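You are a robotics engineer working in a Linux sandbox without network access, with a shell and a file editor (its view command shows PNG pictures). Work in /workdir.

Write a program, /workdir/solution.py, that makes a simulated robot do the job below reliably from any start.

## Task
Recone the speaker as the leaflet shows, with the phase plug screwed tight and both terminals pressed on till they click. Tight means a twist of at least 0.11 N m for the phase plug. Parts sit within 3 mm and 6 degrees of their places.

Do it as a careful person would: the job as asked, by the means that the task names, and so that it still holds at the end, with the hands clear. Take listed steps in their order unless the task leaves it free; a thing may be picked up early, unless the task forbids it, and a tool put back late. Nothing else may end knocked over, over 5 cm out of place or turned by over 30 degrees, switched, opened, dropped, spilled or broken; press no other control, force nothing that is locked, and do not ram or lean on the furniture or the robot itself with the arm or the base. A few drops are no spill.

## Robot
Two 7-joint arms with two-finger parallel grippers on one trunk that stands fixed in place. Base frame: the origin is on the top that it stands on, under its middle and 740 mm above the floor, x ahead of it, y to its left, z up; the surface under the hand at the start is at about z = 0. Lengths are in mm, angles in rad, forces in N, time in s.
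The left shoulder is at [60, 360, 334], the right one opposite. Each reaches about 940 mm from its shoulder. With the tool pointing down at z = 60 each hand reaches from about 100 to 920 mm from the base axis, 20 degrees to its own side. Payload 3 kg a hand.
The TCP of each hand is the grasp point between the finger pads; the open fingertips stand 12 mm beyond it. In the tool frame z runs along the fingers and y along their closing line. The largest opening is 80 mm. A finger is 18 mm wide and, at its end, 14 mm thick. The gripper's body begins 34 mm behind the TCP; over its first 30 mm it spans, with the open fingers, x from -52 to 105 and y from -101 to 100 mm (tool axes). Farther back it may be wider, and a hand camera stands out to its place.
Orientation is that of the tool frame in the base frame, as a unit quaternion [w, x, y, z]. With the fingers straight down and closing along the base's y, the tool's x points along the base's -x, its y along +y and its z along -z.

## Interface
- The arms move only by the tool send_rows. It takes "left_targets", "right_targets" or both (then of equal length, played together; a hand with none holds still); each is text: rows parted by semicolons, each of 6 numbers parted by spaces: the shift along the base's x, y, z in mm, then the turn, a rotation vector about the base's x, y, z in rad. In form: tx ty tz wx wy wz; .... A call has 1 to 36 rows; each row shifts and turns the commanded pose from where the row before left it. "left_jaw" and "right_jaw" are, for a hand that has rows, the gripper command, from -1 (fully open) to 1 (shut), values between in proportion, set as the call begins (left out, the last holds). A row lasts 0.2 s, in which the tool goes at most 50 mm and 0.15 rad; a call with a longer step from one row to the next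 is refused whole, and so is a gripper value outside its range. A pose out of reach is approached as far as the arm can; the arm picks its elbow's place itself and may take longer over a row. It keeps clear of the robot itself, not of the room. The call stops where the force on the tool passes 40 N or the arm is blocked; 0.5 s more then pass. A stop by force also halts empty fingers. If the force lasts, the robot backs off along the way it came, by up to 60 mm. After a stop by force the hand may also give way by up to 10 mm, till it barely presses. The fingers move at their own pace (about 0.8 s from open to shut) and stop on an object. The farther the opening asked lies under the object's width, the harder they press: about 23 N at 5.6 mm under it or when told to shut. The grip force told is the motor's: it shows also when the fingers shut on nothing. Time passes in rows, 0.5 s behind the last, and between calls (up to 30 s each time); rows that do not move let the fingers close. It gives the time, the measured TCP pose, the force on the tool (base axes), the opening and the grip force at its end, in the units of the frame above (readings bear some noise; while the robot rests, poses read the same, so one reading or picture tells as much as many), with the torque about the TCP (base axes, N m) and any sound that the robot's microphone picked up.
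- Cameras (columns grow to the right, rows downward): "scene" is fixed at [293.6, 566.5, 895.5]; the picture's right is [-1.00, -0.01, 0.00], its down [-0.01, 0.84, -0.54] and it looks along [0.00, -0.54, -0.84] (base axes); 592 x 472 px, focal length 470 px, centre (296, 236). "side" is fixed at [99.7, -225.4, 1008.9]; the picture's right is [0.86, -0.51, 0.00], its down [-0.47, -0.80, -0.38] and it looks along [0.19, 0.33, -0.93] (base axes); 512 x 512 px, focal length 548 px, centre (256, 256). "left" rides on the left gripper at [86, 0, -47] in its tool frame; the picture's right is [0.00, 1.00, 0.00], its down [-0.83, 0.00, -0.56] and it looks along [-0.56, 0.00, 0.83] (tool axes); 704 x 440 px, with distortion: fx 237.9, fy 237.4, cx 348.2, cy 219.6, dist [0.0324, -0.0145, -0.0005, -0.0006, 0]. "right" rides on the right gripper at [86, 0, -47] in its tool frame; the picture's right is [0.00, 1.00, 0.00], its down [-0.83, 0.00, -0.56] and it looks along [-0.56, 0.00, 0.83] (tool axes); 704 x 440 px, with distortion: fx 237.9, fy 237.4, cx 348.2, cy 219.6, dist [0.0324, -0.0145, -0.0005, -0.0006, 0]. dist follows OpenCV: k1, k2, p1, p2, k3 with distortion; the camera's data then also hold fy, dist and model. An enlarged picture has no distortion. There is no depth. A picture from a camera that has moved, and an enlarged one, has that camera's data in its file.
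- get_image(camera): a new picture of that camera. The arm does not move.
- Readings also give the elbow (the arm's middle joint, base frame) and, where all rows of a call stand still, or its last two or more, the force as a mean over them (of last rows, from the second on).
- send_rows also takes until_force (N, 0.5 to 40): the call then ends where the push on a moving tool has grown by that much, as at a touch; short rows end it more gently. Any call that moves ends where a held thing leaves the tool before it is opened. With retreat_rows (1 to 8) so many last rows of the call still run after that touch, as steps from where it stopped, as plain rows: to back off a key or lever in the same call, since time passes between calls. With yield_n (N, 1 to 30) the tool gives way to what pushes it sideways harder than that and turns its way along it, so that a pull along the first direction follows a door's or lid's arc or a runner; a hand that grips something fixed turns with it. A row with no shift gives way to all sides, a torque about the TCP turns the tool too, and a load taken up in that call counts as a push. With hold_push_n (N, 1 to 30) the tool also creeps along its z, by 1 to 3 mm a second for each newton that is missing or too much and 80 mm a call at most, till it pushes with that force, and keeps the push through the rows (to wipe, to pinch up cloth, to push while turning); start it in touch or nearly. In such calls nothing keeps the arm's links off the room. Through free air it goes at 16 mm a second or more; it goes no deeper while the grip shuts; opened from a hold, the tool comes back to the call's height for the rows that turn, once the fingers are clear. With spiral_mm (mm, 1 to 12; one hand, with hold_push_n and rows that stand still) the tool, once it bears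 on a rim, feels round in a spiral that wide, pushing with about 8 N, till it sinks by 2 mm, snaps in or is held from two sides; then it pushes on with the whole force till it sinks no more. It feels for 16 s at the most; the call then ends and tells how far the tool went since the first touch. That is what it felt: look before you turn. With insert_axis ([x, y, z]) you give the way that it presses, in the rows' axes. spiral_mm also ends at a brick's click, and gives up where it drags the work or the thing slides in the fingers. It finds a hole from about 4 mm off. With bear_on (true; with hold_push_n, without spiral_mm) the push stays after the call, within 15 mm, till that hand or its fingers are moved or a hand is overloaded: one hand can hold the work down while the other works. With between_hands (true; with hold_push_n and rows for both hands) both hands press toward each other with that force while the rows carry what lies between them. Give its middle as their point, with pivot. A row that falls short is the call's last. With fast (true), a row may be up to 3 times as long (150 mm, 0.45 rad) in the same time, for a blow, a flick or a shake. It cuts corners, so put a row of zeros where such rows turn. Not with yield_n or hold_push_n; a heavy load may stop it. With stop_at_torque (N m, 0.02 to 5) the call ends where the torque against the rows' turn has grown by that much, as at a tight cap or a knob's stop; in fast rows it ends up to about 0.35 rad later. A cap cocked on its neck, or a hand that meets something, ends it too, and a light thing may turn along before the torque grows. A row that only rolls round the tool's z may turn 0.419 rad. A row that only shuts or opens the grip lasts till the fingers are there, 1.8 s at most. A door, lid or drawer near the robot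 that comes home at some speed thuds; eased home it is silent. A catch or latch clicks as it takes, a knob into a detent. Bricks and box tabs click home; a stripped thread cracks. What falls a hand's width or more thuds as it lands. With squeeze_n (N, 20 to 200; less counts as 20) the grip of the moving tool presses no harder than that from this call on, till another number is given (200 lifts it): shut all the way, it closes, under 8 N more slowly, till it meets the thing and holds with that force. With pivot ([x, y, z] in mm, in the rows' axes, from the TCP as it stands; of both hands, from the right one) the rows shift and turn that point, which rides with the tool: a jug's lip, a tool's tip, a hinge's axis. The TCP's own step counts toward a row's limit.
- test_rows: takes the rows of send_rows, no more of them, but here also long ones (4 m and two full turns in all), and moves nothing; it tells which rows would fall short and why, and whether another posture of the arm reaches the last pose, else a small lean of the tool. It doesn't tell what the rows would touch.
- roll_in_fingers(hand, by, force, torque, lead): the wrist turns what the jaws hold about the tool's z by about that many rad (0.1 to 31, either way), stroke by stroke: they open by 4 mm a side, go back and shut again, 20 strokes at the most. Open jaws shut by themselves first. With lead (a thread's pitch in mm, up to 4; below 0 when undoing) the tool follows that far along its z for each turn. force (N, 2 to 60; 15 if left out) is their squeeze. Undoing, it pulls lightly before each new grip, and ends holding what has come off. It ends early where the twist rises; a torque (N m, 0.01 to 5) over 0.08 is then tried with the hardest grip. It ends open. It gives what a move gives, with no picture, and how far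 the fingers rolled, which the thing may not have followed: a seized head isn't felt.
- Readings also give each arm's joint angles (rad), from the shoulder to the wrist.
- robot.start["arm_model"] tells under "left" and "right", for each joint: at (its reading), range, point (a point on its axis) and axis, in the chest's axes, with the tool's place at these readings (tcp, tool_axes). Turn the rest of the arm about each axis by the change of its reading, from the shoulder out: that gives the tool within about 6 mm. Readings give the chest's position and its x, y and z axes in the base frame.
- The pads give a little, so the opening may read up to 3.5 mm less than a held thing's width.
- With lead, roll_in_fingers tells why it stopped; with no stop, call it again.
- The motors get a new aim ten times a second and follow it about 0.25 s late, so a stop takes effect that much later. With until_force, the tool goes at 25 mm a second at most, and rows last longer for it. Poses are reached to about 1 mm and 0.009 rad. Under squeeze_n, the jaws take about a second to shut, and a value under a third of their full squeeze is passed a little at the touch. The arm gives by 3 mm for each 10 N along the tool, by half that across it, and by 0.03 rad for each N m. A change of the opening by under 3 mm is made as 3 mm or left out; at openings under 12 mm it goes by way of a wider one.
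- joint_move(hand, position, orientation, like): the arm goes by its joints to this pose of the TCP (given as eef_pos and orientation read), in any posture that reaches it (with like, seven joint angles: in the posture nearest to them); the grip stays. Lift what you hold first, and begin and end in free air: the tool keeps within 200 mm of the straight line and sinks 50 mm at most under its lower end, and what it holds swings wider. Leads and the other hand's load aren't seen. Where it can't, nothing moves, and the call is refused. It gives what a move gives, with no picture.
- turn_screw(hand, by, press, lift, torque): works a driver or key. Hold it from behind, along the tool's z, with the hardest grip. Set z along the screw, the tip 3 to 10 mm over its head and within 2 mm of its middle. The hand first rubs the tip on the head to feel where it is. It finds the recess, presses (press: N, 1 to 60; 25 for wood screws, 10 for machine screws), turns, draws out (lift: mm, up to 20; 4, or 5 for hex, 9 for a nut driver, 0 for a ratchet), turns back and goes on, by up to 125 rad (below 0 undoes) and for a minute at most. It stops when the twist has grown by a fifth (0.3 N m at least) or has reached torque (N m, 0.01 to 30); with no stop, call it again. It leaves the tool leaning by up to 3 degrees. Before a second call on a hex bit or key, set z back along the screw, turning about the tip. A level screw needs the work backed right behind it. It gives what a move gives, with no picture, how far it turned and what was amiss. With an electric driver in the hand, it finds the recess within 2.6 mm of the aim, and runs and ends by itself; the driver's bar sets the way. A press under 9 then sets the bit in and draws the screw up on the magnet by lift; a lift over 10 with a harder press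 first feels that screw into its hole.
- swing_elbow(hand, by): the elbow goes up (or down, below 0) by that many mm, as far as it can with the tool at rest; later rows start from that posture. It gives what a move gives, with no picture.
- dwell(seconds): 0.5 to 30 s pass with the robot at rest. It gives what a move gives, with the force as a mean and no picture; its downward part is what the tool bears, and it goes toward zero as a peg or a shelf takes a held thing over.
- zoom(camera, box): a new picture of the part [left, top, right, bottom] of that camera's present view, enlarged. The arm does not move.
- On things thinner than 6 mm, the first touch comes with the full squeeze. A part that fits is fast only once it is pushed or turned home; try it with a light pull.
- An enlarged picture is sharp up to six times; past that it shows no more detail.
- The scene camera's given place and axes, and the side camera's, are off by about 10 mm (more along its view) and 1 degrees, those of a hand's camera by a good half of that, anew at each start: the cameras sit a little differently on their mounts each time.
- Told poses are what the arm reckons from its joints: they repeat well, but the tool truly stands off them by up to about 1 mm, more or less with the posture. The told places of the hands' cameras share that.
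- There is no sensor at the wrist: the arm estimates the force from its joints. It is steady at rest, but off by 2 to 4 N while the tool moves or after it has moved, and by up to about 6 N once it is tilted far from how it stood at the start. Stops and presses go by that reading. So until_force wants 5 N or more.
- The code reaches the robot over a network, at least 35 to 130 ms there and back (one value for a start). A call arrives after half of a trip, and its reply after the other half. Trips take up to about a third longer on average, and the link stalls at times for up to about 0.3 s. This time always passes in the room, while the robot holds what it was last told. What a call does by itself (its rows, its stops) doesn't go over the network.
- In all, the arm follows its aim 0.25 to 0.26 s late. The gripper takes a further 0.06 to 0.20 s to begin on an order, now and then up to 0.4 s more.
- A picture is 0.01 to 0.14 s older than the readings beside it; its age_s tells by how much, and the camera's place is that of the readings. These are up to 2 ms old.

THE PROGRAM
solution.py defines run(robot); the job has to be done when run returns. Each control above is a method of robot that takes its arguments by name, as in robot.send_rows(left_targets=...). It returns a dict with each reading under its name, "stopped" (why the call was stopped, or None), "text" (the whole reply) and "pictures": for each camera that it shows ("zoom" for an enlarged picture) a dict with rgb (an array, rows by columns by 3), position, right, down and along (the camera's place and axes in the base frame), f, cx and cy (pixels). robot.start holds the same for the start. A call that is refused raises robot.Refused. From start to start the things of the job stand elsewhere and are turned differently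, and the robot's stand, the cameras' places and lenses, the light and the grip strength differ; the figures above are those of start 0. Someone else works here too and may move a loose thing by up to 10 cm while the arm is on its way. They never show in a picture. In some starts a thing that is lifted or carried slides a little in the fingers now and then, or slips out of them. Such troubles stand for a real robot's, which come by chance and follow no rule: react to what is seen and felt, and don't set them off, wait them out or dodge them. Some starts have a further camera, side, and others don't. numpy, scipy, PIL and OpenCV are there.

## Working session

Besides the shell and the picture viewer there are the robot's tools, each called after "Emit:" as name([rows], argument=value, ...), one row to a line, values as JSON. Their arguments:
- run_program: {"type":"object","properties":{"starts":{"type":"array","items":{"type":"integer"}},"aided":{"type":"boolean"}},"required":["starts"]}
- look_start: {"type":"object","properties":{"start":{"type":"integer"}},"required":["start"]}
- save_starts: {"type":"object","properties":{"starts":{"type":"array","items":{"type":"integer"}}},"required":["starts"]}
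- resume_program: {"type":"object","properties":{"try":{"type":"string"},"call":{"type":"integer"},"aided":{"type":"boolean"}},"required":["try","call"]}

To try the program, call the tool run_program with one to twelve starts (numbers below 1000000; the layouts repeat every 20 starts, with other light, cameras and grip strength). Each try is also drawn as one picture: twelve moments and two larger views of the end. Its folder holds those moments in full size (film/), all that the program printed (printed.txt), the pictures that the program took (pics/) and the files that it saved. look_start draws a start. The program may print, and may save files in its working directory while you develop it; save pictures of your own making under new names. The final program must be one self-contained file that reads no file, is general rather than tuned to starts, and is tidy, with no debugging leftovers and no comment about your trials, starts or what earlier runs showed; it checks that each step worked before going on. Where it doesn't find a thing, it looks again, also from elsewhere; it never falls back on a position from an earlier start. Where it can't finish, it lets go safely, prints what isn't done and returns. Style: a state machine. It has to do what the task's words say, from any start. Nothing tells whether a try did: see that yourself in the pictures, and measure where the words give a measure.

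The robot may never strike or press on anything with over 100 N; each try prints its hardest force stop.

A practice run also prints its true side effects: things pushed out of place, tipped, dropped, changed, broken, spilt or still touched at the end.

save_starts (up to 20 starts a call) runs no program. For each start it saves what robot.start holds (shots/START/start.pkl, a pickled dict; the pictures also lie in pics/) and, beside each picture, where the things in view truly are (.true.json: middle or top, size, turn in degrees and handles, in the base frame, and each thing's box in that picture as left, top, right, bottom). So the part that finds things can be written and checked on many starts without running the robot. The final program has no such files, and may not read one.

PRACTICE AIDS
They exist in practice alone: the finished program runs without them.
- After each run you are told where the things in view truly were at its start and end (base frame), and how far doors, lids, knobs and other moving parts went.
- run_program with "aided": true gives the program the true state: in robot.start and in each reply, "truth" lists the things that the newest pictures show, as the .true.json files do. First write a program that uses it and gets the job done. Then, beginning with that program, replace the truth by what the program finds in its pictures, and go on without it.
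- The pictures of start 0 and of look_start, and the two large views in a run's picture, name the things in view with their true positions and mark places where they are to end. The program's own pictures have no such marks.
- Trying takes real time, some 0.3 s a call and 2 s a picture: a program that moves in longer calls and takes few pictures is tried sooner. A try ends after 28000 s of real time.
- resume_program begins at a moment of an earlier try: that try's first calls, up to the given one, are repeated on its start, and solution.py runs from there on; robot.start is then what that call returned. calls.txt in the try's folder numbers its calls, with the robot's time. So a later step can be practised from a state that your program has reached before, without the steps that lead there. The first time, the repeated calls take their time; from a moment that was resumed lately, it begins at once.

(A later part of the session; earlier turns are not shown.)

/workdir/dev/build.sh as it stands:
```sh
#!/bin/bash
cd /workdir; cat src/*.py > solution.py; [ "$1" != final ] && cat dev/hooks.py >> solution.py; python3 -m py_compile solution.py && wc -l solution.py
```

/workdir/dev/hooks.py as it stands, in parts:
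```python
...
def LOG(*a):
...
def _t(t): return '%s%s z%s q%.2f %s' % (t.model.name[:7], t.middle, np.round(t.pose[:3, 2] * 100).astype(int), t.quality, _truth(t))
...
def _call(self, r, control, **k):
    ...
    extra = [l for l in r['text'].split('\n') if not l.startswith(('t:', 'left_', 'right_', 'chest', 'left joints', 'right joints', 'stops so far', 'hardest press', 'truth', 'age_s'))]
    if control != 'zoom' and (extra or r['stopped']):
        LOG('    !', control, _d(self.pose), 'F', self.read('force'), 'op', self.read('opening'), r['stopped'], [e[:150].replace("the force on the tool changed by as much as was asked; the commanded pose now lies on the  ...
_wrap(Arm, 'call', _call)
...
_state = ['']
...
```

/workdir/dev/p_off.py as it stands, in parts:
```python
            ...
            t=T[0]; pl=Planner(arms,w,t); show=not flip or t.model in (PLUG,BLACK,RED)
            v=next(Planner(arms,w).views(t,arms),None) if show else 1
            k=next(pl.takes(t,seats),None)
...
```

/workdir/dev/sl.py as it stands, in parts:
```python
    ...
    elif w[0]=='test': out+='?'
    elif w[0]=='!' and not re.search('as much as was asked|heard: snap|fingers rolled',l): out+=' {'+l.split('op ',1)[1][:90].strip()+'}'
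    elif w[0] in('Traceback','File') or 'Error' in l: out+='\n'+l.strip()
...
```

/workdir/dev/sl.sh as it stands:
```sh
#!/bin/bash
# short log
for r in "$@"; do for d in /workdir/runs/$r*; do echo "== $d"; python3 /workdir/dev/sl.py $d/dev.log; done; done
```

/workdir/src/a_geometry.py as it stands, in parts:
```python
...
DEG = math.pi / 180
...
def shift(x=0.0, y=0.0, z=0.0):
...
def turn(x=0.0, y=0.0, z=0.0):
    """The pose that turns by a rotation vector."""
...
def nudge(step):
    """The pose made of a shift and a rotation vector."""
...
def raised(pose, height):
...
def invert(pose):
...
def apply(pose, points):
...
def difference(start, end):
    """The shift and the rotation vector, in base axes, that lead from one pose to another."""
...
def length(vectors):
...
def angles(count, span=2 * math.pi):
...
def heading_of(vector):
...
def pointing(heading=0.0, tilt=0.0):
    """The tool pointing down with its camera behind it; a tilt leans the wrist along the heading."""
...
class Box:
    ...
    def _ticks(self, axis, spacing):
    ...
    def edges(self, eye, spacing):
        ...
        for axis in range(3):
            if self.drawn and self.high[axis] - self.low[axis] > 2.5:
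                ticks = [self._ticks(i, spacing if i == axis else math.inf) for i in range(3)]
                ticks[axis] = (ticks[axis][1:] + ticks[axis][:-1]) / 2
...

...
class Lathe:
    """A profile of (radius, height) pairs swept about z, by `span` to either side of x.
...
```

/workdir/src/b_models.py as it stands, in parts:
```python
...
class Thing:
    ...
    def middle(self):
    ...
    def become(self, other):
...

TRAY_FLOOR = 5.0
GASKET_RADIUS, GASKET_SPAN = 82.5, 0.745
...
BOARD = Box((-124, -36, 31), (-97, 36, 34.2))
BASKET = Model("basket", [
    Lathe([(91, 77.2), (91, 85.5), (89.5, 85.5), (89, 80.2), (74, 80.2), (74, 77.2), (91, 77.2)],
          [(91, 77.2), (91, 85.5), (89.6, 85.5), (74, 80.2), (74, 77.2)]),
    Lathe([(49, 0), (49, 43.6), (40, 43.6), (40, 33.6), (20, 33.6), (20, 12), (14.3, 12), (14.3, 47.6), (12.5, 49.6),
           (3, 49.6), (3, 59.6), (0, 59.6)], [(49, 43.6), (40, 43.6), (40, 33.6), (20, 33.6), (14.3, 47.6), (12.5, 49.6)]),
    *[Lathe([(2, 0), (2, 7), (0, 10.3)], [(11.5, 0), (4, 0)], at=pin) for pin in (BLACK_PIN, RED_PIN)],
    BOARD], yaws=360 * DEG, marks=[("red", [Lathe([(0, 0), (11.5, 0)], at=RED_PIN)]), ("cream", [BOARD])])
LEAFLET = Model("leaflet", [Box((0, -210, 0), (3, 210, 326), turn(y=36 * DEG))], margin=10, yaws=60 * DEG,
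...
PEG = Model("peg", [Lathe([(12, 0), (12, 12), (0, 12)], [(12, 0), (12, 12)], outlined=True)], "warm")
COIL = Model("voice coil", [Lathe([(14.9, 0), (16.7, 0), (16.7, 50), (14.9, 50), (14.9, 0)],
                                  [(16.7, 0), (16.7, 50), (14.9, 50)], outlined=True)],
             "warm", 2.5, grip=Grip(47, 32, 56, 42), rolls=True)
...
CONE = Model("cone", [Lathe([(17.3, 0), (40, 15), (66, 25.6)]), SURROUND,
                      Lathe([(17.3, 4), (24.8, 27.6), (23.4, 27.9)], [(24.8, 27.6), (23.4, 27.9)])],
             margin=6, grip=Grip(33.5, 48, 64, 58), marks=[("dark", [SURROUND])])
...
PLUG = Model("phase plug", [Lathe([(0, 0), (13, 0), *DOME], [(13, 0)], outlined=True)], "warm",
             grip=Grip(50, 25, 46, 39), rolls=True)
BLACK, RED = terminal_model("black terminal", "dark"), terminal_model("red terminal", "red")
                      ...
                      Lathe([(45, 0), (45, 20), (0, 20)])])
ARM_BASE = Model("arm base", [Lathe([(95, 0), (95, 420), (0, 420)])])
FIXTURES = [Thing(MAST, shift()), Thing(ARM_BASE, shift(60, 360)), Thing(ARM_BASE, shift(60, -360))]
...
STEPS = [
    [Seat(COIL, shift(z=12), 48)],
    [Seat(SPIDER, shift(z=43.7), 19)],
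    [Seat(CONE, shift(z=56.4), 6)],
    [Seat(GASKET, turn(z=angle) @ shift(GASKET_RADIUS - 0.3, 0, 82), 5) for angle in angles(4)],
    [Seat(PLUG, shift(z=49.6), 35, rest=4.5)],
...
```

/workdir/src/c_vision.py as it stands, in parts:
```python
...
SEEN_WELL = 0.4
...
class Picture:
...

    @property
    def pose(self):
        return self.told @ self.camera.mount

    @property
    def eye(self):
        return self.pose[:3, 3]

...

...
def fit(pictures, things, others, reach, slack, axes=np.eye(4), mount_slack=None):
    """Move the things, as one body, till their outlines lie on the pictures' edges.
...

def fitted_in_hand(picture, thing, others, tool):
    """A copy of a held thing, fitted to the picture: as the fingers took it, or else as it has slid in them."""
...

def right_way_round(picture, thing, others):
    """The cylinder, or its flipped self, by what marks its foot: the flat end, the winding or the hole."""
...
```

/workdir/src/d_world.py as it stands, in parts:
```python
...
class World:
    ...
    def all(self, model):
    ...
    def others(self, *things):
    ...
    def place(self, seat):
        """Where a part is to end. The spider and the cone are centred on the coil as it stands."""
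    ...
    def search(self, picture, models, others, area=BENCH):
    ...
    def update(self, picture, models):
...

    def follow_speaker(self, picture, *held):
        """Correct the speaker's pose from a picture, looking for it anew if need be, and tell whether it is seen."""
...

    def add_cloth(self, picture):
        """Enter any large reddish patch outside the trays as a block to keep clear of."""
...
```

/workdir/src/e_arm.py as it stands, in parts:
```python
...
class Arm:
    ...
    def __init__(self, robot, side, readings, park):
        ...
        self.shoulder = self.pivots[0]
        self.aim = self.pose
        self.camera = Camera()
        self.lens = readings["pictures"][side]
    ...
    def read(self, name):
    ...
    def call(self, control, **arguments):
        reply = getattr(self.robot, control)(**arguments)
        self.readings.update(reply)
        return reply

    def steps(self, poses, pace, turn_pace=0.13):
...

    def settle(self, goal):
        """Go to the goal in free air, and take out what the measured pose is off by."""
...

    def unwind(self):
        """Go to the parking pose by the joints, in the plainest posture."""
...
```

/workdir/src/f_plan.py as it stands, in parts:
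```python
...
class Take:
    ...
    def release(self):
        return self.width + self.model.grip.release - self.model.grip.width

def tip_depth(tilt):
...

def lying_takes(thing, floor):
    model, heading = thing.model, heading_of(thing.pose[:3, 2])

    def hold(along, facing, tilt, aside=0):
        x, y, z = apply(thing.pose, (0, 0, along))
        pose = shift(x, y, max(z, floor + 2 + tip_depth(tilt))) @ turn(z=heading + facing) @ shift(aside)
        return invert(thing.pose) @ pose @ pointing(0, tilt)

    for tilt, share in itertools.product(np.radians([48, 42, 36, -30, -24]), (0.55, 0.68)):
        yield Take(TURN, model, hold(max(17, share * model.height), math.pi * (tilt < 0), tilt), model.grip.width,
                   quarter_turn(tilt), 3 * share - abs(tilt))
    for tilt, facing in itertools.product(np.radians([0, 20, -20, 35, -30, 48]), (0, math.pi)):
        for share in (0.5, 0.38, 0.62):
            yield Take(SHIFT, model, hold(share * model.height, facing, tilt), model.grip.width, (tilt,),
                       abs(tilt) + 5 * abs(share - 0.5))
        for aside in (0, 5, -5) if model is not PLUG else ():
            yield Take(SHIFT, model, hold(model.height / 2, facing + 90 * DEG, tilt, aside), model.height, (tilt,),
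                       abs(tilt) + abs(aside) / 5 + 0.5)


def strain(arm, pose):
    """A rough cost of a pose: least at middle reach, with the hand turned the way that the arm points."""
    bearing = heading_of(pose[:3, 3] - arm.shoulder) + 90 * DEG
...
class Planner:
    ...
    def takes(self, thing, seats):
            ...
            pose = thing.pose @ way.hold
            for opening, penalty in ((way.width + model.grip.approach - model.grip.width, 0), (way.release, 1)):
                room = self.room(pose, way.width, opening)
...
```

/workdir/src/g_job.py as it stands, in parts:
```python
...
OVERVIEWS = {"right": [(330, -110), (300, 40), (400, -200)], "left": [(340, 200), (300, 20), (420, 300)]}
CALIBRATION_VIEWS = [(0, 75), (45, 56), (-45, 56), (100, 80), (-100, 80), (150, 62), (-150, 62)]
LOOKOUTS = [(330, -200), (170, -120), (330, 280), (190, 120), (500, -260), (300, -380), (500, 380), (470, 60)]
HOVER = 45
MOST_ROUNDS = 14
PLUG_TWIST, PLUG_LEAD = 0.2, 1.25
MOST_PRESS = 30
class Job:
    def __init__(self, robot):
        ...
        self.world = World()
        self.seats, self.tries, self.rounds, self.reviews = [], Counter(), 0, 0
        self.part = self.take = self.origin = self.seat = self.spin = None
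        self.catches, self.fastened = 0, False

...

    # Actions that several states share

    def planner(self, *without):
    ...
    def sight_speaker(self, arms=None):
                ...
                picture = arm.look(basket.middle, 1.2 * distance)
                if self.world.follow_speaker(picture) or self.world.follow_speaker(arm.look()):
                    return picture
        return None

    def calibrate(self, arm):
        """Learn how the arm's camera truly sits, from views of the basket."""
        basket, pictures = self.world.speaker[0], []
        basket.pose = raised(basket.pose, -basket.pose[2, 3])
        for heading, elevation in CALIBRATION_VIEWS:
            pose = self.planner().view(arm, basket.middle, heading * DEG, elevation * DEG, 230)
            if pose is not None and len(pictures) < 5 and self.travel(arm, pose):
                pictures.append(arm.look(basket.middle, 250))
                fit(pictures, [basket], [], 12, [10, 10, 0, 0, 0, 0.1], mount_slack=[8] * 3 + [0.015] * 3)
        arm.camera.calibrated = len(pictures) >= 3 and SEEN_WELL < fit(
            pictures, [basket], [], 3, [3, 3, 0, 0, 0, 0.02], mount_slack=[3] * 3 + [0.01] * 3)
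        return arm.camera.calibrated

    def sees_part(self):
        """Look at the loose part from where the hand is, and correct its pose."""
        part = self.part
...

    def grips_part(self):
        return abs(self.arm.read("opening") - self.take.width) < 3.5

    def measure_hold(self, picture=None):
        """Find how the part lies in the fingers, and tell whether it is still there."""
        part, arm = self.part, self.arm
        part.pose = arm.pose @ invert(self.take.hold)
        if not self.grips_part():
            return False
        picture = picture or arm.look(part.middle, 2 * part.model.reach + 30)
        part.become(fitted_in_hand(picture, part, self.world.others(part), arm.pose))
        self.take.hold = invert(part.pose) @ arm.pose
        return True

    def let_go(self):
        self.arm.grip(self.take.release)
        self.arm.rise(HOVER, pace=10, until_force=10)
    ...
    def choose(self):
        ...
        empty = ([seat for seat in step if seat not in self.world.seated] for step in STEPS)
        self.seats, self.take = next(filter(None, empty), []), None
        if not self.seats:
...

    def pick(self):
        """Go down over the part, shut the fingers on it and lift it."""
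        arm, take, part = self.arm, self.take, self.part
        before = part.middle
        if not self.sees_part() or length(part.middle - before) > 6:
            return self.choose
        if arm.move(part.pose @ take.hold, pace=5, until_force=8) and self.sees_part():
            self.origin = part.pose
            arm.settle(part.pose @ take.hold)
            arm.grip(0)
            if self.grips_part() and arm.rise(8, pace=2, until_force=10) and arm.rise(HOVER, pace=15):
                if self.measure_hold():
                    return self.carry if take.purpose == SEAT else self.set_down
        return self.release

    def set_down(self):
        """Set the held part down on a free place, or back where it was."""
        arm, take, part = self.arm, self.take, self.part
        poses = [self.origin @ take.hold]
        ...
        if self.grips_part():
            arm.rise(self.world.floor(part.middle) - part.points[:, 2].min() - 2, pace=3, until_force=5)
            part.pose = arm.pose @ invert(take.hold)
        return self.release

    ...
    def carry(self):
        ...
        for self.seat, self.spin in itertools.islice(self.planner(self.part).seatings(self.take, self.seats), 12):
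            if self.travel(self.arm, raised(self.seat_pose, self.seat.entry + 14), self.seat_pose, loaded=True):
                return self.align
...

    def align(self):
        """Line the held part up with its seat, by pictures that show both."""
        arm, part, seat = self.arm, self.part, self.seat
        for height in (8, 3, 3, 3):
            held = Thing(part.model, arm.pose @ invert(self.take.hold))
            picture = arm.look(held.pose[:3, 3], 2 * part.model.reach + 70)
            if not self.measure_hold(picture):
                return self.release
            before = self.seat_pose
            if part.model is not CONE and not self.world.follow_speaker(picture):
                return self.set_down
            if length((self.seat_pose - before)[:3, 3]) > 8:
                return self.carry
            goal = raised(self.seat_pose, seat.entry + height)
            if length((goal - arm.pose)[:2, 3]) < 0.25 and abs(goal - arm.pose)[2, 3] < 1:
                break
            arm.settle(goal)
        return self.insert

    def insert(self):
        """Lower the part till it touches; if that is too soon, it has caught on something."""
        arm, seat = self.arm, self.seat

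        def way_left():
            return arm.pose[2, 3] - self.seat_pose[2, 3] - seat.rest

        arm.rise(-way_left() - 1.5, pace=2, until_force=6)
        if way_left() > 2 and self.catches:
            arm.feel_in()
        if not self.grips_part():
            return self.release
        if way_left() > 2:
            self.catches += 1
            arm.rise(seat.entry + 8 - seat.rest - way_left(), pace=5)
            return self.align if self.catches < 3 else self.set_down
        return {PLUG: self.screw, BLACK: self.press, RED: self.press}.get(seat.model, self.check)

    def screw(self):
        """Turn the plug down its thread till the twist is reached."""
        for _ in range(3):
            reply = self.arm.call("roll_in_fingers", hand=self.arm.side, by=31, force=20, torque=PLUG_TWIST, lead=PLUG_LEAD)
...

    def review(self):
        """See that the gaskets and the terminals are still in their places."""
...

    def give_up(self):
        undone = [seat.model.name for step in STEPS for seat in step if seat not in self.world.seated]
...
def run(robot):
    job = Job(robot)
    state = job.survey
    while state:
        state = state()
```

View /workdir/v/m.png

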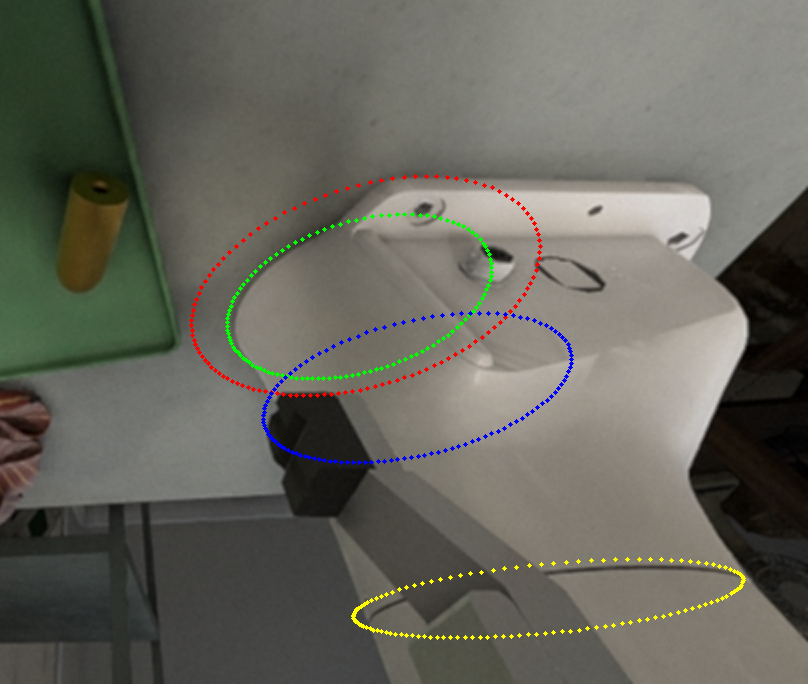

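```bash
cd /workdir && cp -r src /tmp/src_021 && python3 - <<'E'
import re
def sub(f,a,b,n=1):
    s=open(f).read(); assert s.count(a)>=1,(f,a); open(f,'w').write(s.replace(a,b) if n==0 else s.replace(a,b,n))
# geometry
sub('src/a_geometry.py','''            if self.drawn and self.high[axis] - self.low[axis] > 2.5:
                ticks = [self._ticks(i, spacing if i == axis else math.inf) for i in range(3)]''','''            size = self.high[axis] - self.low[axis]
            if self.drawn and size > 2.5:
                ticks = [self._ticks(i, min(spacing, size / 3.5) if i == axis else math.inf) for i in range(3)]''')
# models
sub('src/b_models.py','''    BOARD], yaws''','''    *[Box((85.3, -1.9, 80.2), (89.4, 1.9, 85.5), turn(z=45 * DEG + angle)) for angle in angles(4)],
    BOARD], yaws''')
sub('src/b_models.py','TRAY_FLOOR = 5.0','TRAY_FLOOR, TRAY_RIM = 5.0, 13.0')
sub('src/b_models.py','[Lathe([(95, 0), (95, 420), (0, 420)])]','[Lathe([(75, 0), (75, 420), (0, 420)]), Box((-155, -95, 0), (15, 95, 100), drawn=False)]')
# arm
sub('src/e_arm.py',open('src/e_arm.py').read().split('    def settle')[1].split('    def unwind')[0].join(['    def settle','']),'''    def steer(self, goal, pace=4):
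        """Make the short move that takes the measured pose, and not just the commanded one, to the goal."""
        return self.move(goal @ invert(self.pose) @ self.aim, pace=pace, until_force=8)

''')
# plan
s=open('src/f_plan.py').read()
a=s.index('def lying_takes'); b=s.index('def strain')
s=s[:a]+'''def lying_takes(thing, floor):
    """A thick cylinder can also be taken with the fingertips above a tray's rim."""
    model, heading = thing.model, heading_of(thing.pose[:3, 2])

    def take(purpose, width, along, facing, tilt, cost, aside=0):
        x, y, z = apply(thing.pose, (0, 0, along))
        pose = shift(x, y, max(z, lowest + tip_depth(tilt))) @ turn(z=heading + facing) @ shift(aside) @ pointing(0, tilt)
        end_tilts = quarter_turn(tilt) if purpose == TURN else (tilt,)
        return Take(purpose, model, invert(thing.pose) @ pose, width, end_tilts, cost + (lowest - floor) / 3)

    for lowest in [floor + 2] + [TRAY_RIM + 1.2] * int(thing.middle[2] > TRAY_RIM + 4):
        for tilt, share in itertools.product(np.radians([48, 42, 36, -30, -24]), (0.55, 0.68) * int(lowest < TRAY_RIM)):
            yield take(TURN, model.grip.width, max(17, share * model.height), math.pi * (tilt < 0), tilt, 3 * share - abs(tilt))
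        for tilt, facing in itertools.product(np.radians([0, 20, -20, 35, -30, 48]), (0, math.pi)):
            for share in (0.5, 0.38, 0.62):
                yield take(SHIFT, model.grip.width, share * model.height, facing, tilt, abs(tilt) + 5 * abs(share - 0.5))
            for aside in (0, 5, -5) if model is not PLUG else (0,):
                yield take(SHIFT, model.height, model.height / 2, facing + 90 * DEG, tilt,
                           abs(tilt) + abs(aside) / 5 + model.height / 30, aside)


'''+s[b:]
s=s.replace("return self.width + self.model.grip.release - self.model.grip.width","return min(80, self.width + self.model.grip.release - self.model.grip.width)")
s=s.replace("((way.width + model.grip.approach - model.grip.width, 0), (way.release, 1))","((min(80, way.width + model.grip.approach - model.grip.width), 0), (way.release, 1))")
open('src/f_plan.py','w').write(s)
E
sed -i 's/views(t,arms)/views(t,arms,190)/' dev/p_off.py; time python3 dev/p_off.py "[15,4,13]" v
```

```text
15 0 7s voi Sr(224 172 h81 t0) r6 | spi Sl(369 -169 h-34 t0) r6 | con Sr(321 282 h66 t0) r6 | gas Sl(392 -247 h-66 t0) r3 | gas Sl(345 -283 h-94 t0) r6 | gas Sl(291 -280 h-94 t0) r6 | gas Sl(237 -276 h86 t0) r6 | pha Xr(204 266 h157 t-0) r6>(260 210 h150 t0) | pha Tr(262 213 h60 t42) r3>(263 212 h-150 t-36) | pha Sr(260 210 h75 t0) r6 | red Xl(140 -152 h-164 t0) r6>(260 -180 h-60 t0) | red Tl(264 -186 h-60 t42) r6>(267 -184 h150 t-36) | red Sl(259 -177 h-75 t0) r6 | bla Xl(41 -138 h-39 t-0) r6>(260 -180 h0 t0) | bla Tl(253 -180 h-180 t42) r3>(267 -184 h150 t-36) | bla Sl(259 -177 h-75 t0) r6
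15 1 5s pha Xr(204 266 h157 t-0) r6>(260 210 h150 t0) | pha Tr(258 207 h60 t-24) r3>(260 213 h90 t54) | pha Sr(260 210 h75 t0) r6 | red Tl(147 -150 h16 t42) r3>(267 -184 h150 t-36) | red Sl(259 -177 h-75 t0) r6 | bla Tl(46 -142 h141 t-24) r1.5>(264 -186 h-60 t54) | bla Sl(259 -177 h-75 t0) r6
4 0 6s voi Sr(260 228 h75 t0) r6 | spi Sl(407 -120 h-31 t0) r6 | con Sr(367 328 h60 t0) r6 | gas Sl(435 -198 h-63 t0) r3 | gas Sl(390 -236 h-91 t0) r6 | gas Sl(336 -236 h-91 t0) r6 | gas Sl(263 -234 h-91 t0) r6 | pha Tr(266 361 h131 t-30) r6>(289 271 h120 t48) | pha Sr(290 270 h75 t0) r6 | red Xl(125 -106 h-71 t0) r6>(320 -150 h-60 t0) | red Tl(314 -154 h-150 t42) r6>(328 -150 h-180 t-36) | red Sl(318 -147 h-60 t0) r6 | bla Tl(111 -137 h-77 t-24) r6>(324 -156 h-60 t54) | bla Sl(318 -147 h-60 t0) r6
4 1 5s pha Xr(264 364 h131 t-30) r6>(283 266 h30 t-30) | pha Tr(293 272 h30 t36) r3>(293 268 h150 t-42) | pha Sr(290 270 h75 t0) r6 | red Tl(132 -104 h19 t42) r6>(328 -150 h-180 t-36) | red Sl(318 -147 h-60 t0) r6 | bla Xl(113 -144 h-77 t0) r6>(320 -150 h-60 t0) | bla Tl(323 -156 h-60 t42) r6>(328 -150 h-180 t-36) | bla Sl(319 -147 h-60 t0) r6
13 0 5s voi Sr(250 117 h75 t0) r6 | spi Sl(294 -218 h-75 t0) r6 | con Sr(357 216 h60 t0) r6 | gas Sr(436 -248 h85 t0) r3 | gas Sr(389 -344 h90 t0) r6 | gas Sl(335 -344 h-90 t0) r6 | gas Sl(281 -344 h90 t0) r6 | pha Tr(262 220 h3 t36) r6>(290 153 h-90 t-42) | pha Sr(290 150 h60 t0) r6 | red Xl(206 -207 h1 t-0) r3>(290 -235 h-90 t0) | red Tl(283 -240 h0 t-24) r6>(286 -246 h-120 t54) | red Sl(289 -237 h-75 t0) r6 | bla Tl(181 -277 h-169 t-24) r6>(286 -246 h-120 t54) | bla Sl(289 -237 h-75 t0) r6
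13 1 4s pha Tr(256 220 h3 t-24) r6>(290 153 h90 t60) | pha Sr(290 150 h60 t0) r6 | red Xl(206 -207 h1 t-0) r3>(288 -236 h-60 t0) | red Tl(296 -237 h-150 t-24) r6>(286 -246 h-120 t54) | red Sl(289 -237 h-75 t0) r6 | bla Xl(174 -278 h-169 t-20) r6>(290 -240 h-60 t-20) | bla Tl(294 -246 h120 t-30) r6>(297 -244 h-30 t48) | bla Sl(289 -237 h-75 t0) r6
real	0m32.942s
user	0m56.026s
sys	0m1.169s
```

```bash
cd /workdir && grep -n -B6 -A22 "no travel" runs/021_start15/dev.log | head -60 | cut -c1-170; grep -n -B4 -A4 "no travel" runs/021_start6/dev.log | cut -c1-170
```

```text
202-  sits True [ 0.1 -0.5 -0. ] gasket[305.6  97.3  88.1] z[  0   0 100] q0.56 err[ 0.9  0.1 -0.9] tilt5
203-INSPECT t=334 cpu=29 gasket 
204-    pic 65 l (241.0 -260.2 121.4 h-100 t2)
205-    pic 66 l (241.0 -260.2 121.4 h-100 t2)
206-  pin True gasket[ 237.5 -275.3   11. ] z[  0   0 100] q0.79 err[ 0.3  0.6 -0. ] tilt0
207-APPROACH t=343 cpu=30 gasket 
208:    no travel l (237.5 -275.3 68.5 h-95 t-0)
209:    no travel l (237.5 -275.3 68.5 h-95 t-0)
210:    no travel l (237.5 -275.3 68.5 h85 t0)
211:    no travel l (236.4 -253.8 68.5 h-80 t-0)
212:    no travel l (232.9 -296.3 68.5 h-110 t-0)
213:    no travel l (237.5 -275.3 68.5 h85 t0)
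214:    no travel l (236.4 -253.8 68.5 h-80 t-0)
215:    no travel l (231.0 -235.9 68.5 h-67 t-0)
216:    no travel l (232.9 -296.3 68.5 h-110 t-0)
217:    no travel l (224.7 -313.1 68.5 h-123 t-0)
218:    no travel l (231.0 -235.9 68.5 h-67 t-0)
219:    no travel l (236.4 -253.8 68.5 h100 t0)
220:    no travel l (224.7 -313.1 68.5 h-123 t-0)
221:    no travel l (236.4 -253.8 68.5 h100 t0)
222:    no travel l (231.0 -235.9 68.5 h113 t0)
223:    no travel l (231.0 -235.9 68.5 h113 t0)
224:    no travel l (237.5 -275.3 70.8 h-95 t-20)
225-PICK t=368 cpu=35 gasket X left w10 o27
226-    pic 67 l (239.1 -279.2 71.6 h-95 t-30)
227-  sees True gasket[ 238.2 -275.4   10.8] z[  0   0 100] q0.83 err[ 1.   0.4 -0.2] tilt0
228-    pic 68 l (239.8 -279.1 25.9 h-94 t-30)
229-  sees True gasket[ 238.  -275.6   11.1] z[  0   0 100] q0.84 err[0.9 0.2 0.1] tilt0
230-    pic 69 l (237.8 -275.3 79.5 h-94 t-30)
231-  hold True op 9.9 [ 7.9  0.6 13.5] lean 0.9 gasket[ 238.5 -275.2   63.8] z[  1  -1 100] q0.84 err[0.3 0.2 1. ] tilt1
232-SET_DOWN t=377 cpu=35 gasket 
233-    pic 70 l (321.7 236.9 57.0 h-120 t-30)
234-  hold True op 9.9 [ 8.1  0.3 13.5] lean 1.3 gasket[322.  237.   41.3] z[  1  -2 100] q0.85 err[ 0.1 -0.2  0.5] tilt1
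235-    ! send_rows (321.6 237.3 37.1 h-120 t-30) F [1.3, 0.1, -0.1] op 9.9 stopped in row 9 (left hand): the force on the tool changed by as much as was asked; the comma
236-RELEASE t=391 cpu=35 gasket 
237-INSPECT t=395 cpu=35 gasket 
238-    pic 71 r (314.0 223.2 131.5 h60 t2)
239-    pic 72 r (314.0 223.2 131.5 h60 t2)
240-  pin True gasket[323.3 236.8  15.1] z[ 20 -25  95] q0.88 err[-1.1 -0.3  1.1] tilt19
241-APPROACH t=409 cpu=37 gasket 
242-PICK t=416 cpu=37 gasket S right w10 o27
243-    pic 73 r (326.7 233.0 71.9 h60 t-6)
244-  sees True gasket[323.6 236.8  15.1] z[ 20 -25  95] q0.76 err[-0.8 -0.3  1.1] tilt19
245-    pic 74 r (326.4 233.3 27.9 h60 t-6)
246-  sees True gasket[323.6 236.6  15. ] z[ 20 -25  95] q0.68 err[-0.9 -0.5  1.1] tilt19
408-    pic 122 r (257.1 277.2 146.8 h100 t2)
409-    pic 123 r (257.1 277.2 146.8 h100 t2)
410-  pin True phase p[253.8 297.9  36.4] z[  0   0 100] q0.70 err[ 0.8 -0.1  0.4] tilt0
411-APPROACH t=617 cpu=46 phase plug 
412:    no travel r (253.8 297.9 99.9 h45 t-0)
413:    no travel r (253.8 297.9 99.9 h105 t-0)
414:    no travel r (253.8 297.9 99.9 h30 t-0)
415-PICK t=624 cpu=47 phase plug S right w25 o46
416-    pic 124 r (253.7 297.0 101.1 h120 t0)
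417-  sees True phase p[253.7 298.3  36.2] z[  0   0 100] q0.72 err[0.7 0.3 0.2] tilt0
418-    pic 125 r (254.1 297.1 56.1 h120 t0)
```

```bash
cd /workdir && python3 - <<'E'
def sub(f,a,b):
    s=open(f).read(); assert s.count(a)==1,(f,a,s.count(a)); open(f,'w').write(s.replace(a,b))
def between(f,a,b,new):
    s=open(f).read(); i=s.index(a); j=s.index(b,i) if b else len(s); open(f,'w').write(s[:i]+new+s[j:])
G='src/g_job.py'
sub(G,'CALIBRATION_VIEWS = [(0, 75), (45, 56), (-45, 56), (100, 80), (-100, 80), (150, 62), (-150, 62)]',
'''CALIBRATION_VIEWS = [(0, 75, 0), (0, 62, 120), (0, 62, -120), (50, 56, 0), (-50, 56, 0), (100, 80, 0), (-100, 80, 0),
                     (150, 62, 0), (-150, 62, 0)]''')
sub(G,'MOST_ROUNDS = 14\n','MOST_ROUNDS, MOST_FAULTS = 14, 4\nAIM_OFFSETS = [(0, 0), (0, 0), (1.2, 0), (-1.2, 0), (0, 1.2), (0, -1.2)]\n')
sub(G,'''        self.seats, self.tries, self.rounds, self.reviews = [], Counter(), 0, 0
        self.part = self.take = self.origin = self.seat = self.spin = None
''','''        self.seats, self.tries, self.rounds, self.reviews, self.faults = [], Counter(), 0, 0, 0
        self.part = self.take = self.origin = self.first_hold = self.seat = self.spin = None
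''')
sub(G,'''    # Actions that several states share
''','''    @property
    def way_left(self):
        """How far the held part has yet to go down before it rests on its seat."""
        return self.arm.pose[2, 3] - self.seat_pose[2, 3] - self.seat.rest

    # Actions that several states share
''')
between(G,'    def calibrate','    def sees_part','''    def calibrate(self, arm):
        """Learn how the arm's camera truly sits, from views of the basket, and tell whether they all agree."""
        basket, pictures = self.world.speaker[0], []
        basket.pose = raised(basket.pose, -basket.pose[2, 3])
        for heading, elevation, aside in CALIBRATION_VIEWS:
            pose = self.planner().view(arm, basket.middle + (0, aside, 0), heading * DEG, elevation * DEG, 230)
            if pose is not None and len(pictures) < 6 and self.travel(arm, pose):
                pictures.append(arm.look(basket.middle, 250))
                fit(pictures, [basket], [], 12, [10, 10, 0, 0, 0, 0.1], mount_slack=[8] * 3 + [0.015] * 3)
        if len(pictures) >= 3:
            fit(pictures, [basket], [], 3, [3, 3, 0, 0, 0, 0.02], mount_slack=[3] * 3 + [0.01] * 3)
            arm.camera.calibrated = all(fit([picture], [basket], [], 0, [0] * 6) > 0.3 for picture in pictures)
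        return arm.camera.calibrated

''')
between(G,'    def grips_part','    def let_go','''    def grips_part(self):
        """Bring the held part's pose up to date, and tell whether it is still between the fingers."""
        self.part.pose = self.arm.pose @ invert(self.take.hold)
        return abs(self.arm.read("opening") - self.take.width) < 3.5

    def measure_hold(self, picture=None):
        """Find how the part lies in the fingers, and tell whether it is still there."""
        part, arm = self.part, self.arm
        if not self.grips_part():
            return False
        picture = picture or arm.look(part.middle, 2 * part.model.reach + 30)
        part.become(fitted_in_hand(picture, part, self.world.others(part), arm.pose, self.first_hold))
        self.take.hold = invert(part.pose) @ arm.pose
        return True

''')
between(G,'    def pick','    def set_down','''    def pick(self):
        """Go down over the part, shut the fingers on it and lift it."""
        arm, take, part = self.arm, self.take, self.part
        before = part.middle
        if not self.sees_part() or length(part.middle - before) > 6:
            return self.choose
        if arm.steer(raised(part.pose @ take.hold, 5), pace=6) and self.sees_part() and arm.steer(part.pose @ take.hold):
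            self.origin = part.pose
            arm.grip(0)
            self.first_hold = take.hold = centred(invert(part.pose) @ arm.pose, take.hold)
            if self.grips_part() and arm.rise(8, pace=2, until_force=10) and arm.rise(HOVER, pace=15):
                if part.model is CONE and not self.world.all(PEG):
                    self.world.things.append(Thing(PEG, self.origin))
                if self.measure_hold():
                    return self.carry if take.purpose == SEAT else self.set_down
        return self.release

''')
sub(G,'''until_force=5)
            part.pose = arm.pose @ invert(take.hold)
''','''until_force=5)
            self.grips_part()
''')
sub(G,'self.seat.entry + 14)','self.seat.entry + 16)')
between(G,'    def align','    def review','''    def align(self):
        """Line the held part up with its seat on the way down, by pictures that show both."""
        arm, part, seat = self.arm, self.part, self.seat
        for height in (9, 4, 1):
            if height > 1:
                self.grips_part()
                picture = arm.look(part.pose[:3, 3], 2 * part.model.reach + 70)
                if not self.measure_hold(picture):
                    return self.release
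                before = self.seat_pose
                if part.model is not CONE and not self.world.follow_speaker(picture):
                    return self.set_down
                if length((self.seat_pose - before)[:3, 3]) > 8:
                    return self.carry
            arm.steer(raised(self.seat_pose, seat.entry + height) @ shift(*AIM_OFFSETS[self.catches]))
        return self.insert

    def insert(self):
        """Lower the part, going along with what guides it sideways. If it stops too soon, it has caught on something."""
        arm = self.arm
        arm.clicked = False
        for push in (6, 6, 8, 10):
            before = arm.pose
            arm.rise(-self.way_left - 1.5, pace=2, until_force=push)
            if not self.grips_part():
                return self.release
            if self.way_left < 1.5:
                return {PLUG: self.screw, BLACK: self.press, RED: self.press}.get(self.seat.model, self.check)
            arm.move(shift(*(arm.pose - before)[:2, 3]) @ arm.aim)
        self.catches += 1
        arm.rise(self.seat.entry + 16 - self.seat.rest - self.way_left, pace=5)
        return self.align if self.catches < len(AIM_OFFSETS) else self.set_down

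    def screw(self):
        """Turn the plug down its thread till the twist is reached."""
        for _ in range(3):
            reply = self.arm.call("roll_in_fingers", hand=self.arm.side, by=31, force=20, torque=PLUG_TWIST, lead=PLUG_LEAD)
            self.arm.aim = self.arm.pose
            self.fastened = "rose to the torque asked for" in reply["text"]
            if self.fastened or "hold nothing" in reply["text"]:
                break
        return self.check

    def press(self):
        """Press the terminal on, a little at a time, till it clicks."""
        arm = self.arm
        for _ in range(14):
            if not arm.clicked and arm.read("force")[2] < MOST_PRESS:
                arm.rise(-1)
        self.fastened = arm.clicked
        arm.rise((arm.pose - arm.aim)[2, 3], pace=2)
        return self.check

    def check(self):
        """Let go of the part, and see whether it sits in its place."""
        part, seat, world = self.part, self.seat, self.world
        part.pose = world.place(seat) @ turn(z=self.spin)
        self.let_go()
        picture = self.arm.look(part.middle, 2 * part.model.reach + 70)
        world.follow_speaker(picture)
        sits = world.sits(picture, part, seat)
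        if self.fastened if seat.rest else sits:
            world.seated[seat], self.rounds = part, 0
        return self.choose

''')
between(G,'    def give_up',None,'''    def recover(self):
        """After a refused call or another fault, put down what is held, and go on unless faults keep coming."""
        if self.faults <= MOST_FAULTS and self.take and self.first_hold is not None and self.grips_part():
            return self.set_down
        if self.faults < MOST_FAULTS:
            return self.choose if all(arm.camera.calibrated for arm in self.arms) else self.survey
        return self.give_up if self.faults <= MOST_FAULTS + 1 else None

    def give_up(self):
        undone = [seat.model.name for step in STEPS for seat in step if seat not in self.world.seated]
        print("Not done:", ", ".join(undone))
        return self.finish

    def finish(self):
        for arm in self.arms:
            self.park(arm)


def run(robot):
    job = Job(robot)
    state = job.survey
    while state:
        try:
            state = state()
        except Exception as fault:
            print(f"Fault in {state.__name__}: {fault!r}")
            job.faults += 1
            state = job.recover
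''')
sub(G,'self.seats, self.take = next(filter(None, empty), []), None','self.seats, self.take, self.first_hold = next(filter(None, empty), []), None, None')
sub(G,'self.faults <= MOST_FAULTS and self.take and self.first_hold','self.faults <= MOST_FAULTS and self.first_hold')
sub(G,'''                if self.world.follow_speaker(picture) or self.world.follow_speaker(arm.look()):
''','''                if self.world.follow_speaker(picture) or self.world.follow_speaker(arm.look()):
                    self.world.follow_coil(picture)
''')
E_='src/e_arm.py'
sub(E_,'''        self.readings.update(reply)
''','''        self.readings.update(reply)
        self.clicked |= "heard: snap" in reply["text"]
''')
sub(E_,'''        self.aim = self.pose
        self.camera''','''        self.aim, self.clicked = self.pose, False
        self.camera''')
V='src/c_vision.py'
between(V,'def fitted_in_hand','def right_way_round','''def centred(measured, planned):
    """A measured hold, once the pads have centred and straightened the thing between them as was planned."""
    return planned @ nudge(difference(np.eye(4), invert(planned) @ measured) * (1, 0, 1, 0, 1, 0))


def fitted_in_hand(picture, thing, others, tool, first_hold):
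    """A copy of a held thing, fitted to the picture: as the fingers first took it, or else as it has slid in them."""
    firm, slid = Thing(thing.model, tool @ invert(first_hold)), Thing(thing.model, thing.pose)
    fit([picture], [firm], others, 3, [2, 0.5, 0.2, 0.02, 0.003, 0.03], tool)
    fit([picture], [slid], others, 8, [5, 0.5, 5, 0.02, 0.2, 0.03], tool)
    return slid if slid.quality > firm.quality + 0.05 else firm


''')
W='src/d_world.py'
between(W,'    def follow_speaker','    def add_cloth','''    def follow_speaker(self, picture):
        """Correct the speaker's pose from a picture, looking for it anew if need be, and tell whether it is seen."""
        speaker = self.speaker

        def fitted(pose, reach):
            trial = [Thing(thing.model, pose @ invert(speaker[0].pose) @ thing.pose) for thing in speaker]
            return fit([picture], trial, self.others(*speaker), reach, [reach, reach, 0.3, 0, 0, reach / 200]), trial

        (quality, best), wide = fitted(speaker[0].pose, 3), fitted(speaker[0].pose, 14)
        if wide[0] > quality + 0.05:
            quality, best = wide
        if quality < SEEN_WELL:
            trials = (fitted(basket.pose, 3) for basket in self.search(picture, [BASKET], []))
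            quality, best = max(trials, key=lambda trial: trial[0], default=(0, None))
        if quality > SEEN_WELL:
            for thing, trial in zip(speaker, best):
                thing.become(trial)
        return quality > SEEN_WELL

    def follow_coil(self, picture):
        """Correct the seated coil's pose, which has some play on the pole."""
        for coil in (thing for thing in self.speaker if thing.model is COIL):
            fit([picture], [coil], self.others(coil), 2, [0.7, 0.7, 0.2, 0, 0, 0])

''')
H='dev/hooks.py'
between(H,'    state = job.survey',None,'''    state = job.survey
    try:
        while state:
            name = _state[0] = state.__name__
            if name != 'choose': LOG('%s t=%.0f cpu=%.0f' % (name.upper(), job.readings['t'], time.process_time()), job.part.model.name if job.part else '', ('%s %s w%.0f o%.0f' % ('STX'[job.take.purpose], job.arm.side, job.take.width, job.take.opening)) if name == 'pick' else '')
            try: state = state()
            except Exception:
                LOG(traceback.format_exc()); print('fault'); job.faults += 1; state = job.recover; continue
            if name == 'survey':
                for t in job.world.things[3:]: LOG('   ', _t(t))
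            if name == 'align' and state == job.insert: LOG('  aligned', difference(job.arm.pose, raised(job.seat_pose, job.seat.entry + 1)) * [1, 1, 1, 1e3, 1e3, 1e3])
            if name in ('insert', 'screw', 'press'):
                LOG('  left %.1f' % job.way_left, 'F', job.arm.read('force'), 'off', (job.arm.pose - job.seat_pose)[:2, 3], job.fastened)
    finally:
        pickle.dump(_snaps, open('snaps.pkl', 'wb'))
''')
sub(H,"    if control != 'zoom' and (extra or r['stopped']):","    if control != 'zoom' and (extra or r['stopped'] or _state[0] == 'press'):")
sub(H,"'op', self.read('opening'), r['stopped'], [","'op', self.read('opening'), r['stopped'] and r['stopped'].replace(\"the force on the tool changed by as much as was asked; the commanded pose now lies on the row's line, as far along as the tool got\", 'touch'), [")
sub('dev/sl.py',"'as much as was asked|heard: snap|fingers rolled'","r'touch|heard: snap|fingers rolled|None \\[\\]'")
E
dev/build.sh
```

```text
1655 solution.py
```

Emit:
run_program(starts=[6,15], aided=true)

```text
start 6: the program ran to its end; ended at 943 s after 1107 calls; force stops 0; side effects: none; picture: runs/022_start6/film.png
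truly, at the start (base frame, mm): voice coil middle [260.0, 228.0, 30.0], turned -90.0 degrees; yellow spider middle [405.0, -110.0, 11.0], turned -88.0 degrees; paper cone middle [367.0, 328.0, 20.0], turned -90.0 degrees; cork gasket middle [437.0, -225.0, 11.0], turned -88.0 degrees; cork gasket middle [383.0, -227.0, 11.0], turned -88.0 degrees; cork gasket middle [329.0, -229.0, 11.0], turned -88.0 degrees; cork gasket middle [275.0, -231.0, 11.0], turned -88.0 degrees; phase plug middle [253.0, 298.0, 36.0], turned -90.0 degrees; red terminal middle [157.0, -116.0, 8.0], turned -16.0 degrees; black terminal middle [134.0, -210.0, 8.0], turned -123.0 degrees; recone leaflet middle [602.0, 43.0, 133.0], turned -88.0 degrees; green parts tray middle [345.0, 310.0, 9.0], turned -90.0 degrees; cream parts tray middle [347.0, -174.0, 7.0], turned -88.0 degrees; red grille cloth middle [436.0, 557.0, 21.0], its own corners [[453.0, 646.0, 1.0], [517.0, 549.0, 1.0], [337.0, 503.0, 1.0], [368.0, 551.0, 37.0]], 23% lying open; speaker basket middle [340.0, 65.0, 43.0], turned -90.0 degrees
truly, at the end (base frame, mm): voice coil middle [357.0, 65.0, 37.0], turned -110.0 degrees; yellow spider middle [357.0, 65.0, 50.0], turned -97.0 degrees; paper cone middle [358.0, 65.0, 71.0], turned -90.0 degrees; cork gasket middle [429.0, 65.0, 88.0], turned -90.0 degrees; cork gasket middle [358.0, 138.0, 88.0], turned 0.0 degrees; cork gasket middle [357.0, -7.0, 88.0], turned 179.0 degrees; cork gasket middle [286.0, 66.0, 88.0], turned 90.0 degrees; phase plug middle [357.0, 65.0, 82.0], turned -116.0 degrees; red terminal middle [246.0, 46.0, 44.0], turned -32.0 degrees; black terminal middle [246.0, 86.0, 44.0], turned -53.0 degrees; red grille cloth middle [436.0, 557.0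, 21.0], its own corners [[453.0, 646.0, 1.0], [517.0, 549.0, 1.0], [337.0, 503.0, 1.0], [368.0, 551.0, 37.0]], 23% lying open; green parts tray middle [345.0, 310.0, 9.0], turned -90.0 degrees; cream parts tray middle [347.0, -174.0, 7.0], turned -88.0 degrees

start 15: the program ran to its end; ended at 940 s after 688 calls; force stops 0; side effects: none; picture: runs/022_start15/film.png
truly, at the start (base frame, mm): voice coil middle [224.0, 172.0, 30.0], turned -84.0 degrees; yellow spider middle [369.0, -169.0, 11.0], turned -94.0 degrees; paper cone middle [321.0, 282.0, 20.0], turned -84.0 degrees; cork gasket middle [389.0, -286.0, 11.0], turned -94.0 degrees; cork gasket middle [335.0, -282.0, 11.0], turned -94.0 degrees; cork gasket middle [281.0, -279.0, 11.0], turned -94.0 degrees; cork gasket middle [227.0, -275.0, 11.0], turned -94.0 degrees; phase plug middle [204.0, 266.0, 18.0], turned 67.0 degrees; red terminal middle [140.0, -152.0, 8.0], turned 106.0 degrees; black terminal middle [41.0, -138.0, 8.0], turned 51.0 degrees; recone leaflet middle [561.0, 26.0, 133.0], turned -91.0 degrees; cream parts tray middle [305.0, -226.0, 7.0], turned -94.0 degrees; speaker basket middle [290.0, 15.0, 43.0], turned -90.0 degrees
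truly, at the end (base frame, mm): voice coil middle [307.0, 16.0, 37.0], turned -105.0 degrees; yellow spider middle [307.0, 15.0, 50.0], turned -114.0 degrees; paper cone middle [307.0, 17.0, 71.0], turned -105.0 degrees; cork gasket middle [379.0, 16.0, 88.0], turned -91.0 degrees; cork gasket middle [308.0, -57.0, 88.0], turned -179.0 degrees; cork gasket middle [321.0, -154.0, 11.0], turned -145.0 degrees; cork gasket middle [307.0, 89.0, 88.0], turned 0.0 degrees; phase plug middle [207.0, 265.0, 18.0], turned -22.0 degrees; red terminal middle [140.0, -152.0, 8.0], turned 106.0 degrees; black terminal middle [41.0, -138.0, 8.0], turned 51.0 degrees; red grille cloth middle [386.0, 507.0, 21.0], its own corners [[403.0, 596.0, 1.0], [467.0, 500.0, 1.0], [287.0, 453.0, 1.0], [317.0, 501.0, 37.0]], 23% lying open; cream parts tray middle [305.0, -226.0, 7.0], turned -94.0 degrees
Not done: gasket, gasket, phase plug, black terminal, red terminal
```

```bash
cd /workdir && dev/sl.sh 022 | cut -c1-1800; grep -h "calibrated" runs/022*/dev.log; sed -n '/^PRESS/,/^CHECK/p' runs/022_start6/dev.log | cut -c1-150
```

```text
== /workdir/runs/022_start15
vc@82 Sr ca[-0.1] ok / s@134 Sl ca[0.5] ok / c@176 Sr ca[-0.2] ok | Sl ca[-0.2] ok ; Sl ca[-0.6] ok ; Sl ca[1.2] NOTSIT ; Sl ca[20.1]a[20.9]a[21.0]a[20.6]a[20.4]a[20.5] down rel ; Sl ca[20.6]a[20.2]a[21.2]a NO-speaker down rel ; Sl ca NO-speaker down rel ; Sl ca NO-speaker down rel ; Sl c down rel ; Sl c down rel ; Sl c down rel ; Sl c down rel ; Sl c down rel ; Sl c down rel ; Sl c down rel ; Sl c down rel ; Sl c down rel GIVE_UP FINISH
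== /workdir/runs/022_start6
vc@74 Sr ca[0.2] ok / s@125 Sl ca[0.5] ok / c@165 Sr ca[0.0] ok | Sl ca[-1.2] ok ; Sl ca[-0.9] ok ; Sl ca[-1.0] ok ; Sl ca[-1.1] ok / pp@375<2~15?> Sr ca[-0.5] scr[-5.2!] ok / bt@534 Xl {19.6 None ['left hand out of reach, approached as far as the arm can: row 3 (row 3: the ar} down<1~9?> rel / rt@576<4~17?> Xl down rel ; Tl down rel ; Sl ca[-0.1] pr[-1.4!] NOTSIT / bt@694 Xl {19.6 None ['left hand out of reach, approached as far as the arm can: row 4 (row 4: the ar} down<1~10?> rel ;<12~110?> SEARCH<37~370?> {79.6 None ['left hand out of reach, approached as far as the arm can: row 1 (row 1: the ar} ; SEARCH ;<1~12?> Xl down rel ; Tl down rel ; Sl ca[25.8]a[0.5] pr[-0.8!] ok REVIEW ok ok ok ok FINISH
  calibrated right True [  1.4   1.7   2.5   3.7 -16.7  -3.9] basket[306.4  15.3  42.7] z[  0   0 100] q0.64 err[-0.1  0.3 -0.3] tilt0
  calibrated left True [ 3.3 -2.3 12.4  9.3  2.   7.4] basket[307.2  15.1  42.7] z[  0   0 100] q0.58 err[ 0.7  0.1 -0.3] tilt0
  calibrated right True [ 3.  -0.7  1.7 13.8 -8.   2.5] basket[357.8  65.2  42.8] z[  0   0 100] q0.62 err[ 1.3  0.3 -0.3] tilt0
  calibrated left True [ 3.   1.8 -4.4  3.5  1.9  0.5] basket[356.7  65.3  42.7] z[  0   0 100] q0.63 err[ 0.2  0.3 -0.3] tilt0
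PRESS t=684 cpu=54 red terminal 
    ! send_rows (242.0 45.1 54.5 h-0 t-0) F [-1.8, -0.7, 1.9] op 14.6 None []
    ! send_rows (242.0 45.2 54.4 h-0 t-0) F [-4.2, -1.2, 6.9] op 14.6 None []
    ! send_rows (242.0 45.2 54.3 h-0 t-0) F [-4.9, -0.5, 10.1] op 14.6 None []
    ! send_rows (242.0 44.9 54.1 h-0 t-0) F [-3.8, 1.8, 13.5] op 14.6 None []
    ! send_rows (242.0 44.8 53.6 h-0 t-0) F [-5.3, 0.6, 14.5] op 14.6 None []
    ! send_rows (241.5 45.0 52.7 h-0 t-0) F [-5.4, -0.4, 15.3] op 14.6 None ['heard: snap']
    ! send_rows (241.8 45.0 53.2 h-0 t-0) F [-4.1, -2.4, 3.6] op 14.6 None []
  left -1.4 F [-4.1, -2.4, 3.6] off [ 0.1 -0.7] True
CHECK t=690 cpu=54 red terminal 
PRESS t=916 cpu=83 black terminal 
    ! send_rows (243.1 86.9 54.6 h-21 t-0) F [-3.7, -2.8, 5.0] op 14.6 None []
    ! send_rows (243.1 86.9 54.5 h-21 t-0) F [-4.1, -2.1, 8.3] op 14.6 None []
    ! send_rows (243.1 86.9 54.4 h-21 t-0) F [-4.4, -0.8, 12.0] op 14.6 None []
    ! send_rows (243.2 86.8 54.3 h-21 t-0) F [-4.9, -0.2, 15.0] op 14.6 None []
    ! send_rows (242.7 86.8 53.0 h-21 t-0) F [-5.1, 0.7, 16.4] op 14.6 None ['heard: snap']
    ! send_rows (243.0 86.8 53.4 h-21 t-0) F [-2.7, -2.0, 3.6] op 14.6 None []
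  left -0.8 F [-2.7, -2.0, 3.6] off [ 0.2 -1.5] True
CHECK t=921 cpu=83 black terminal 
```

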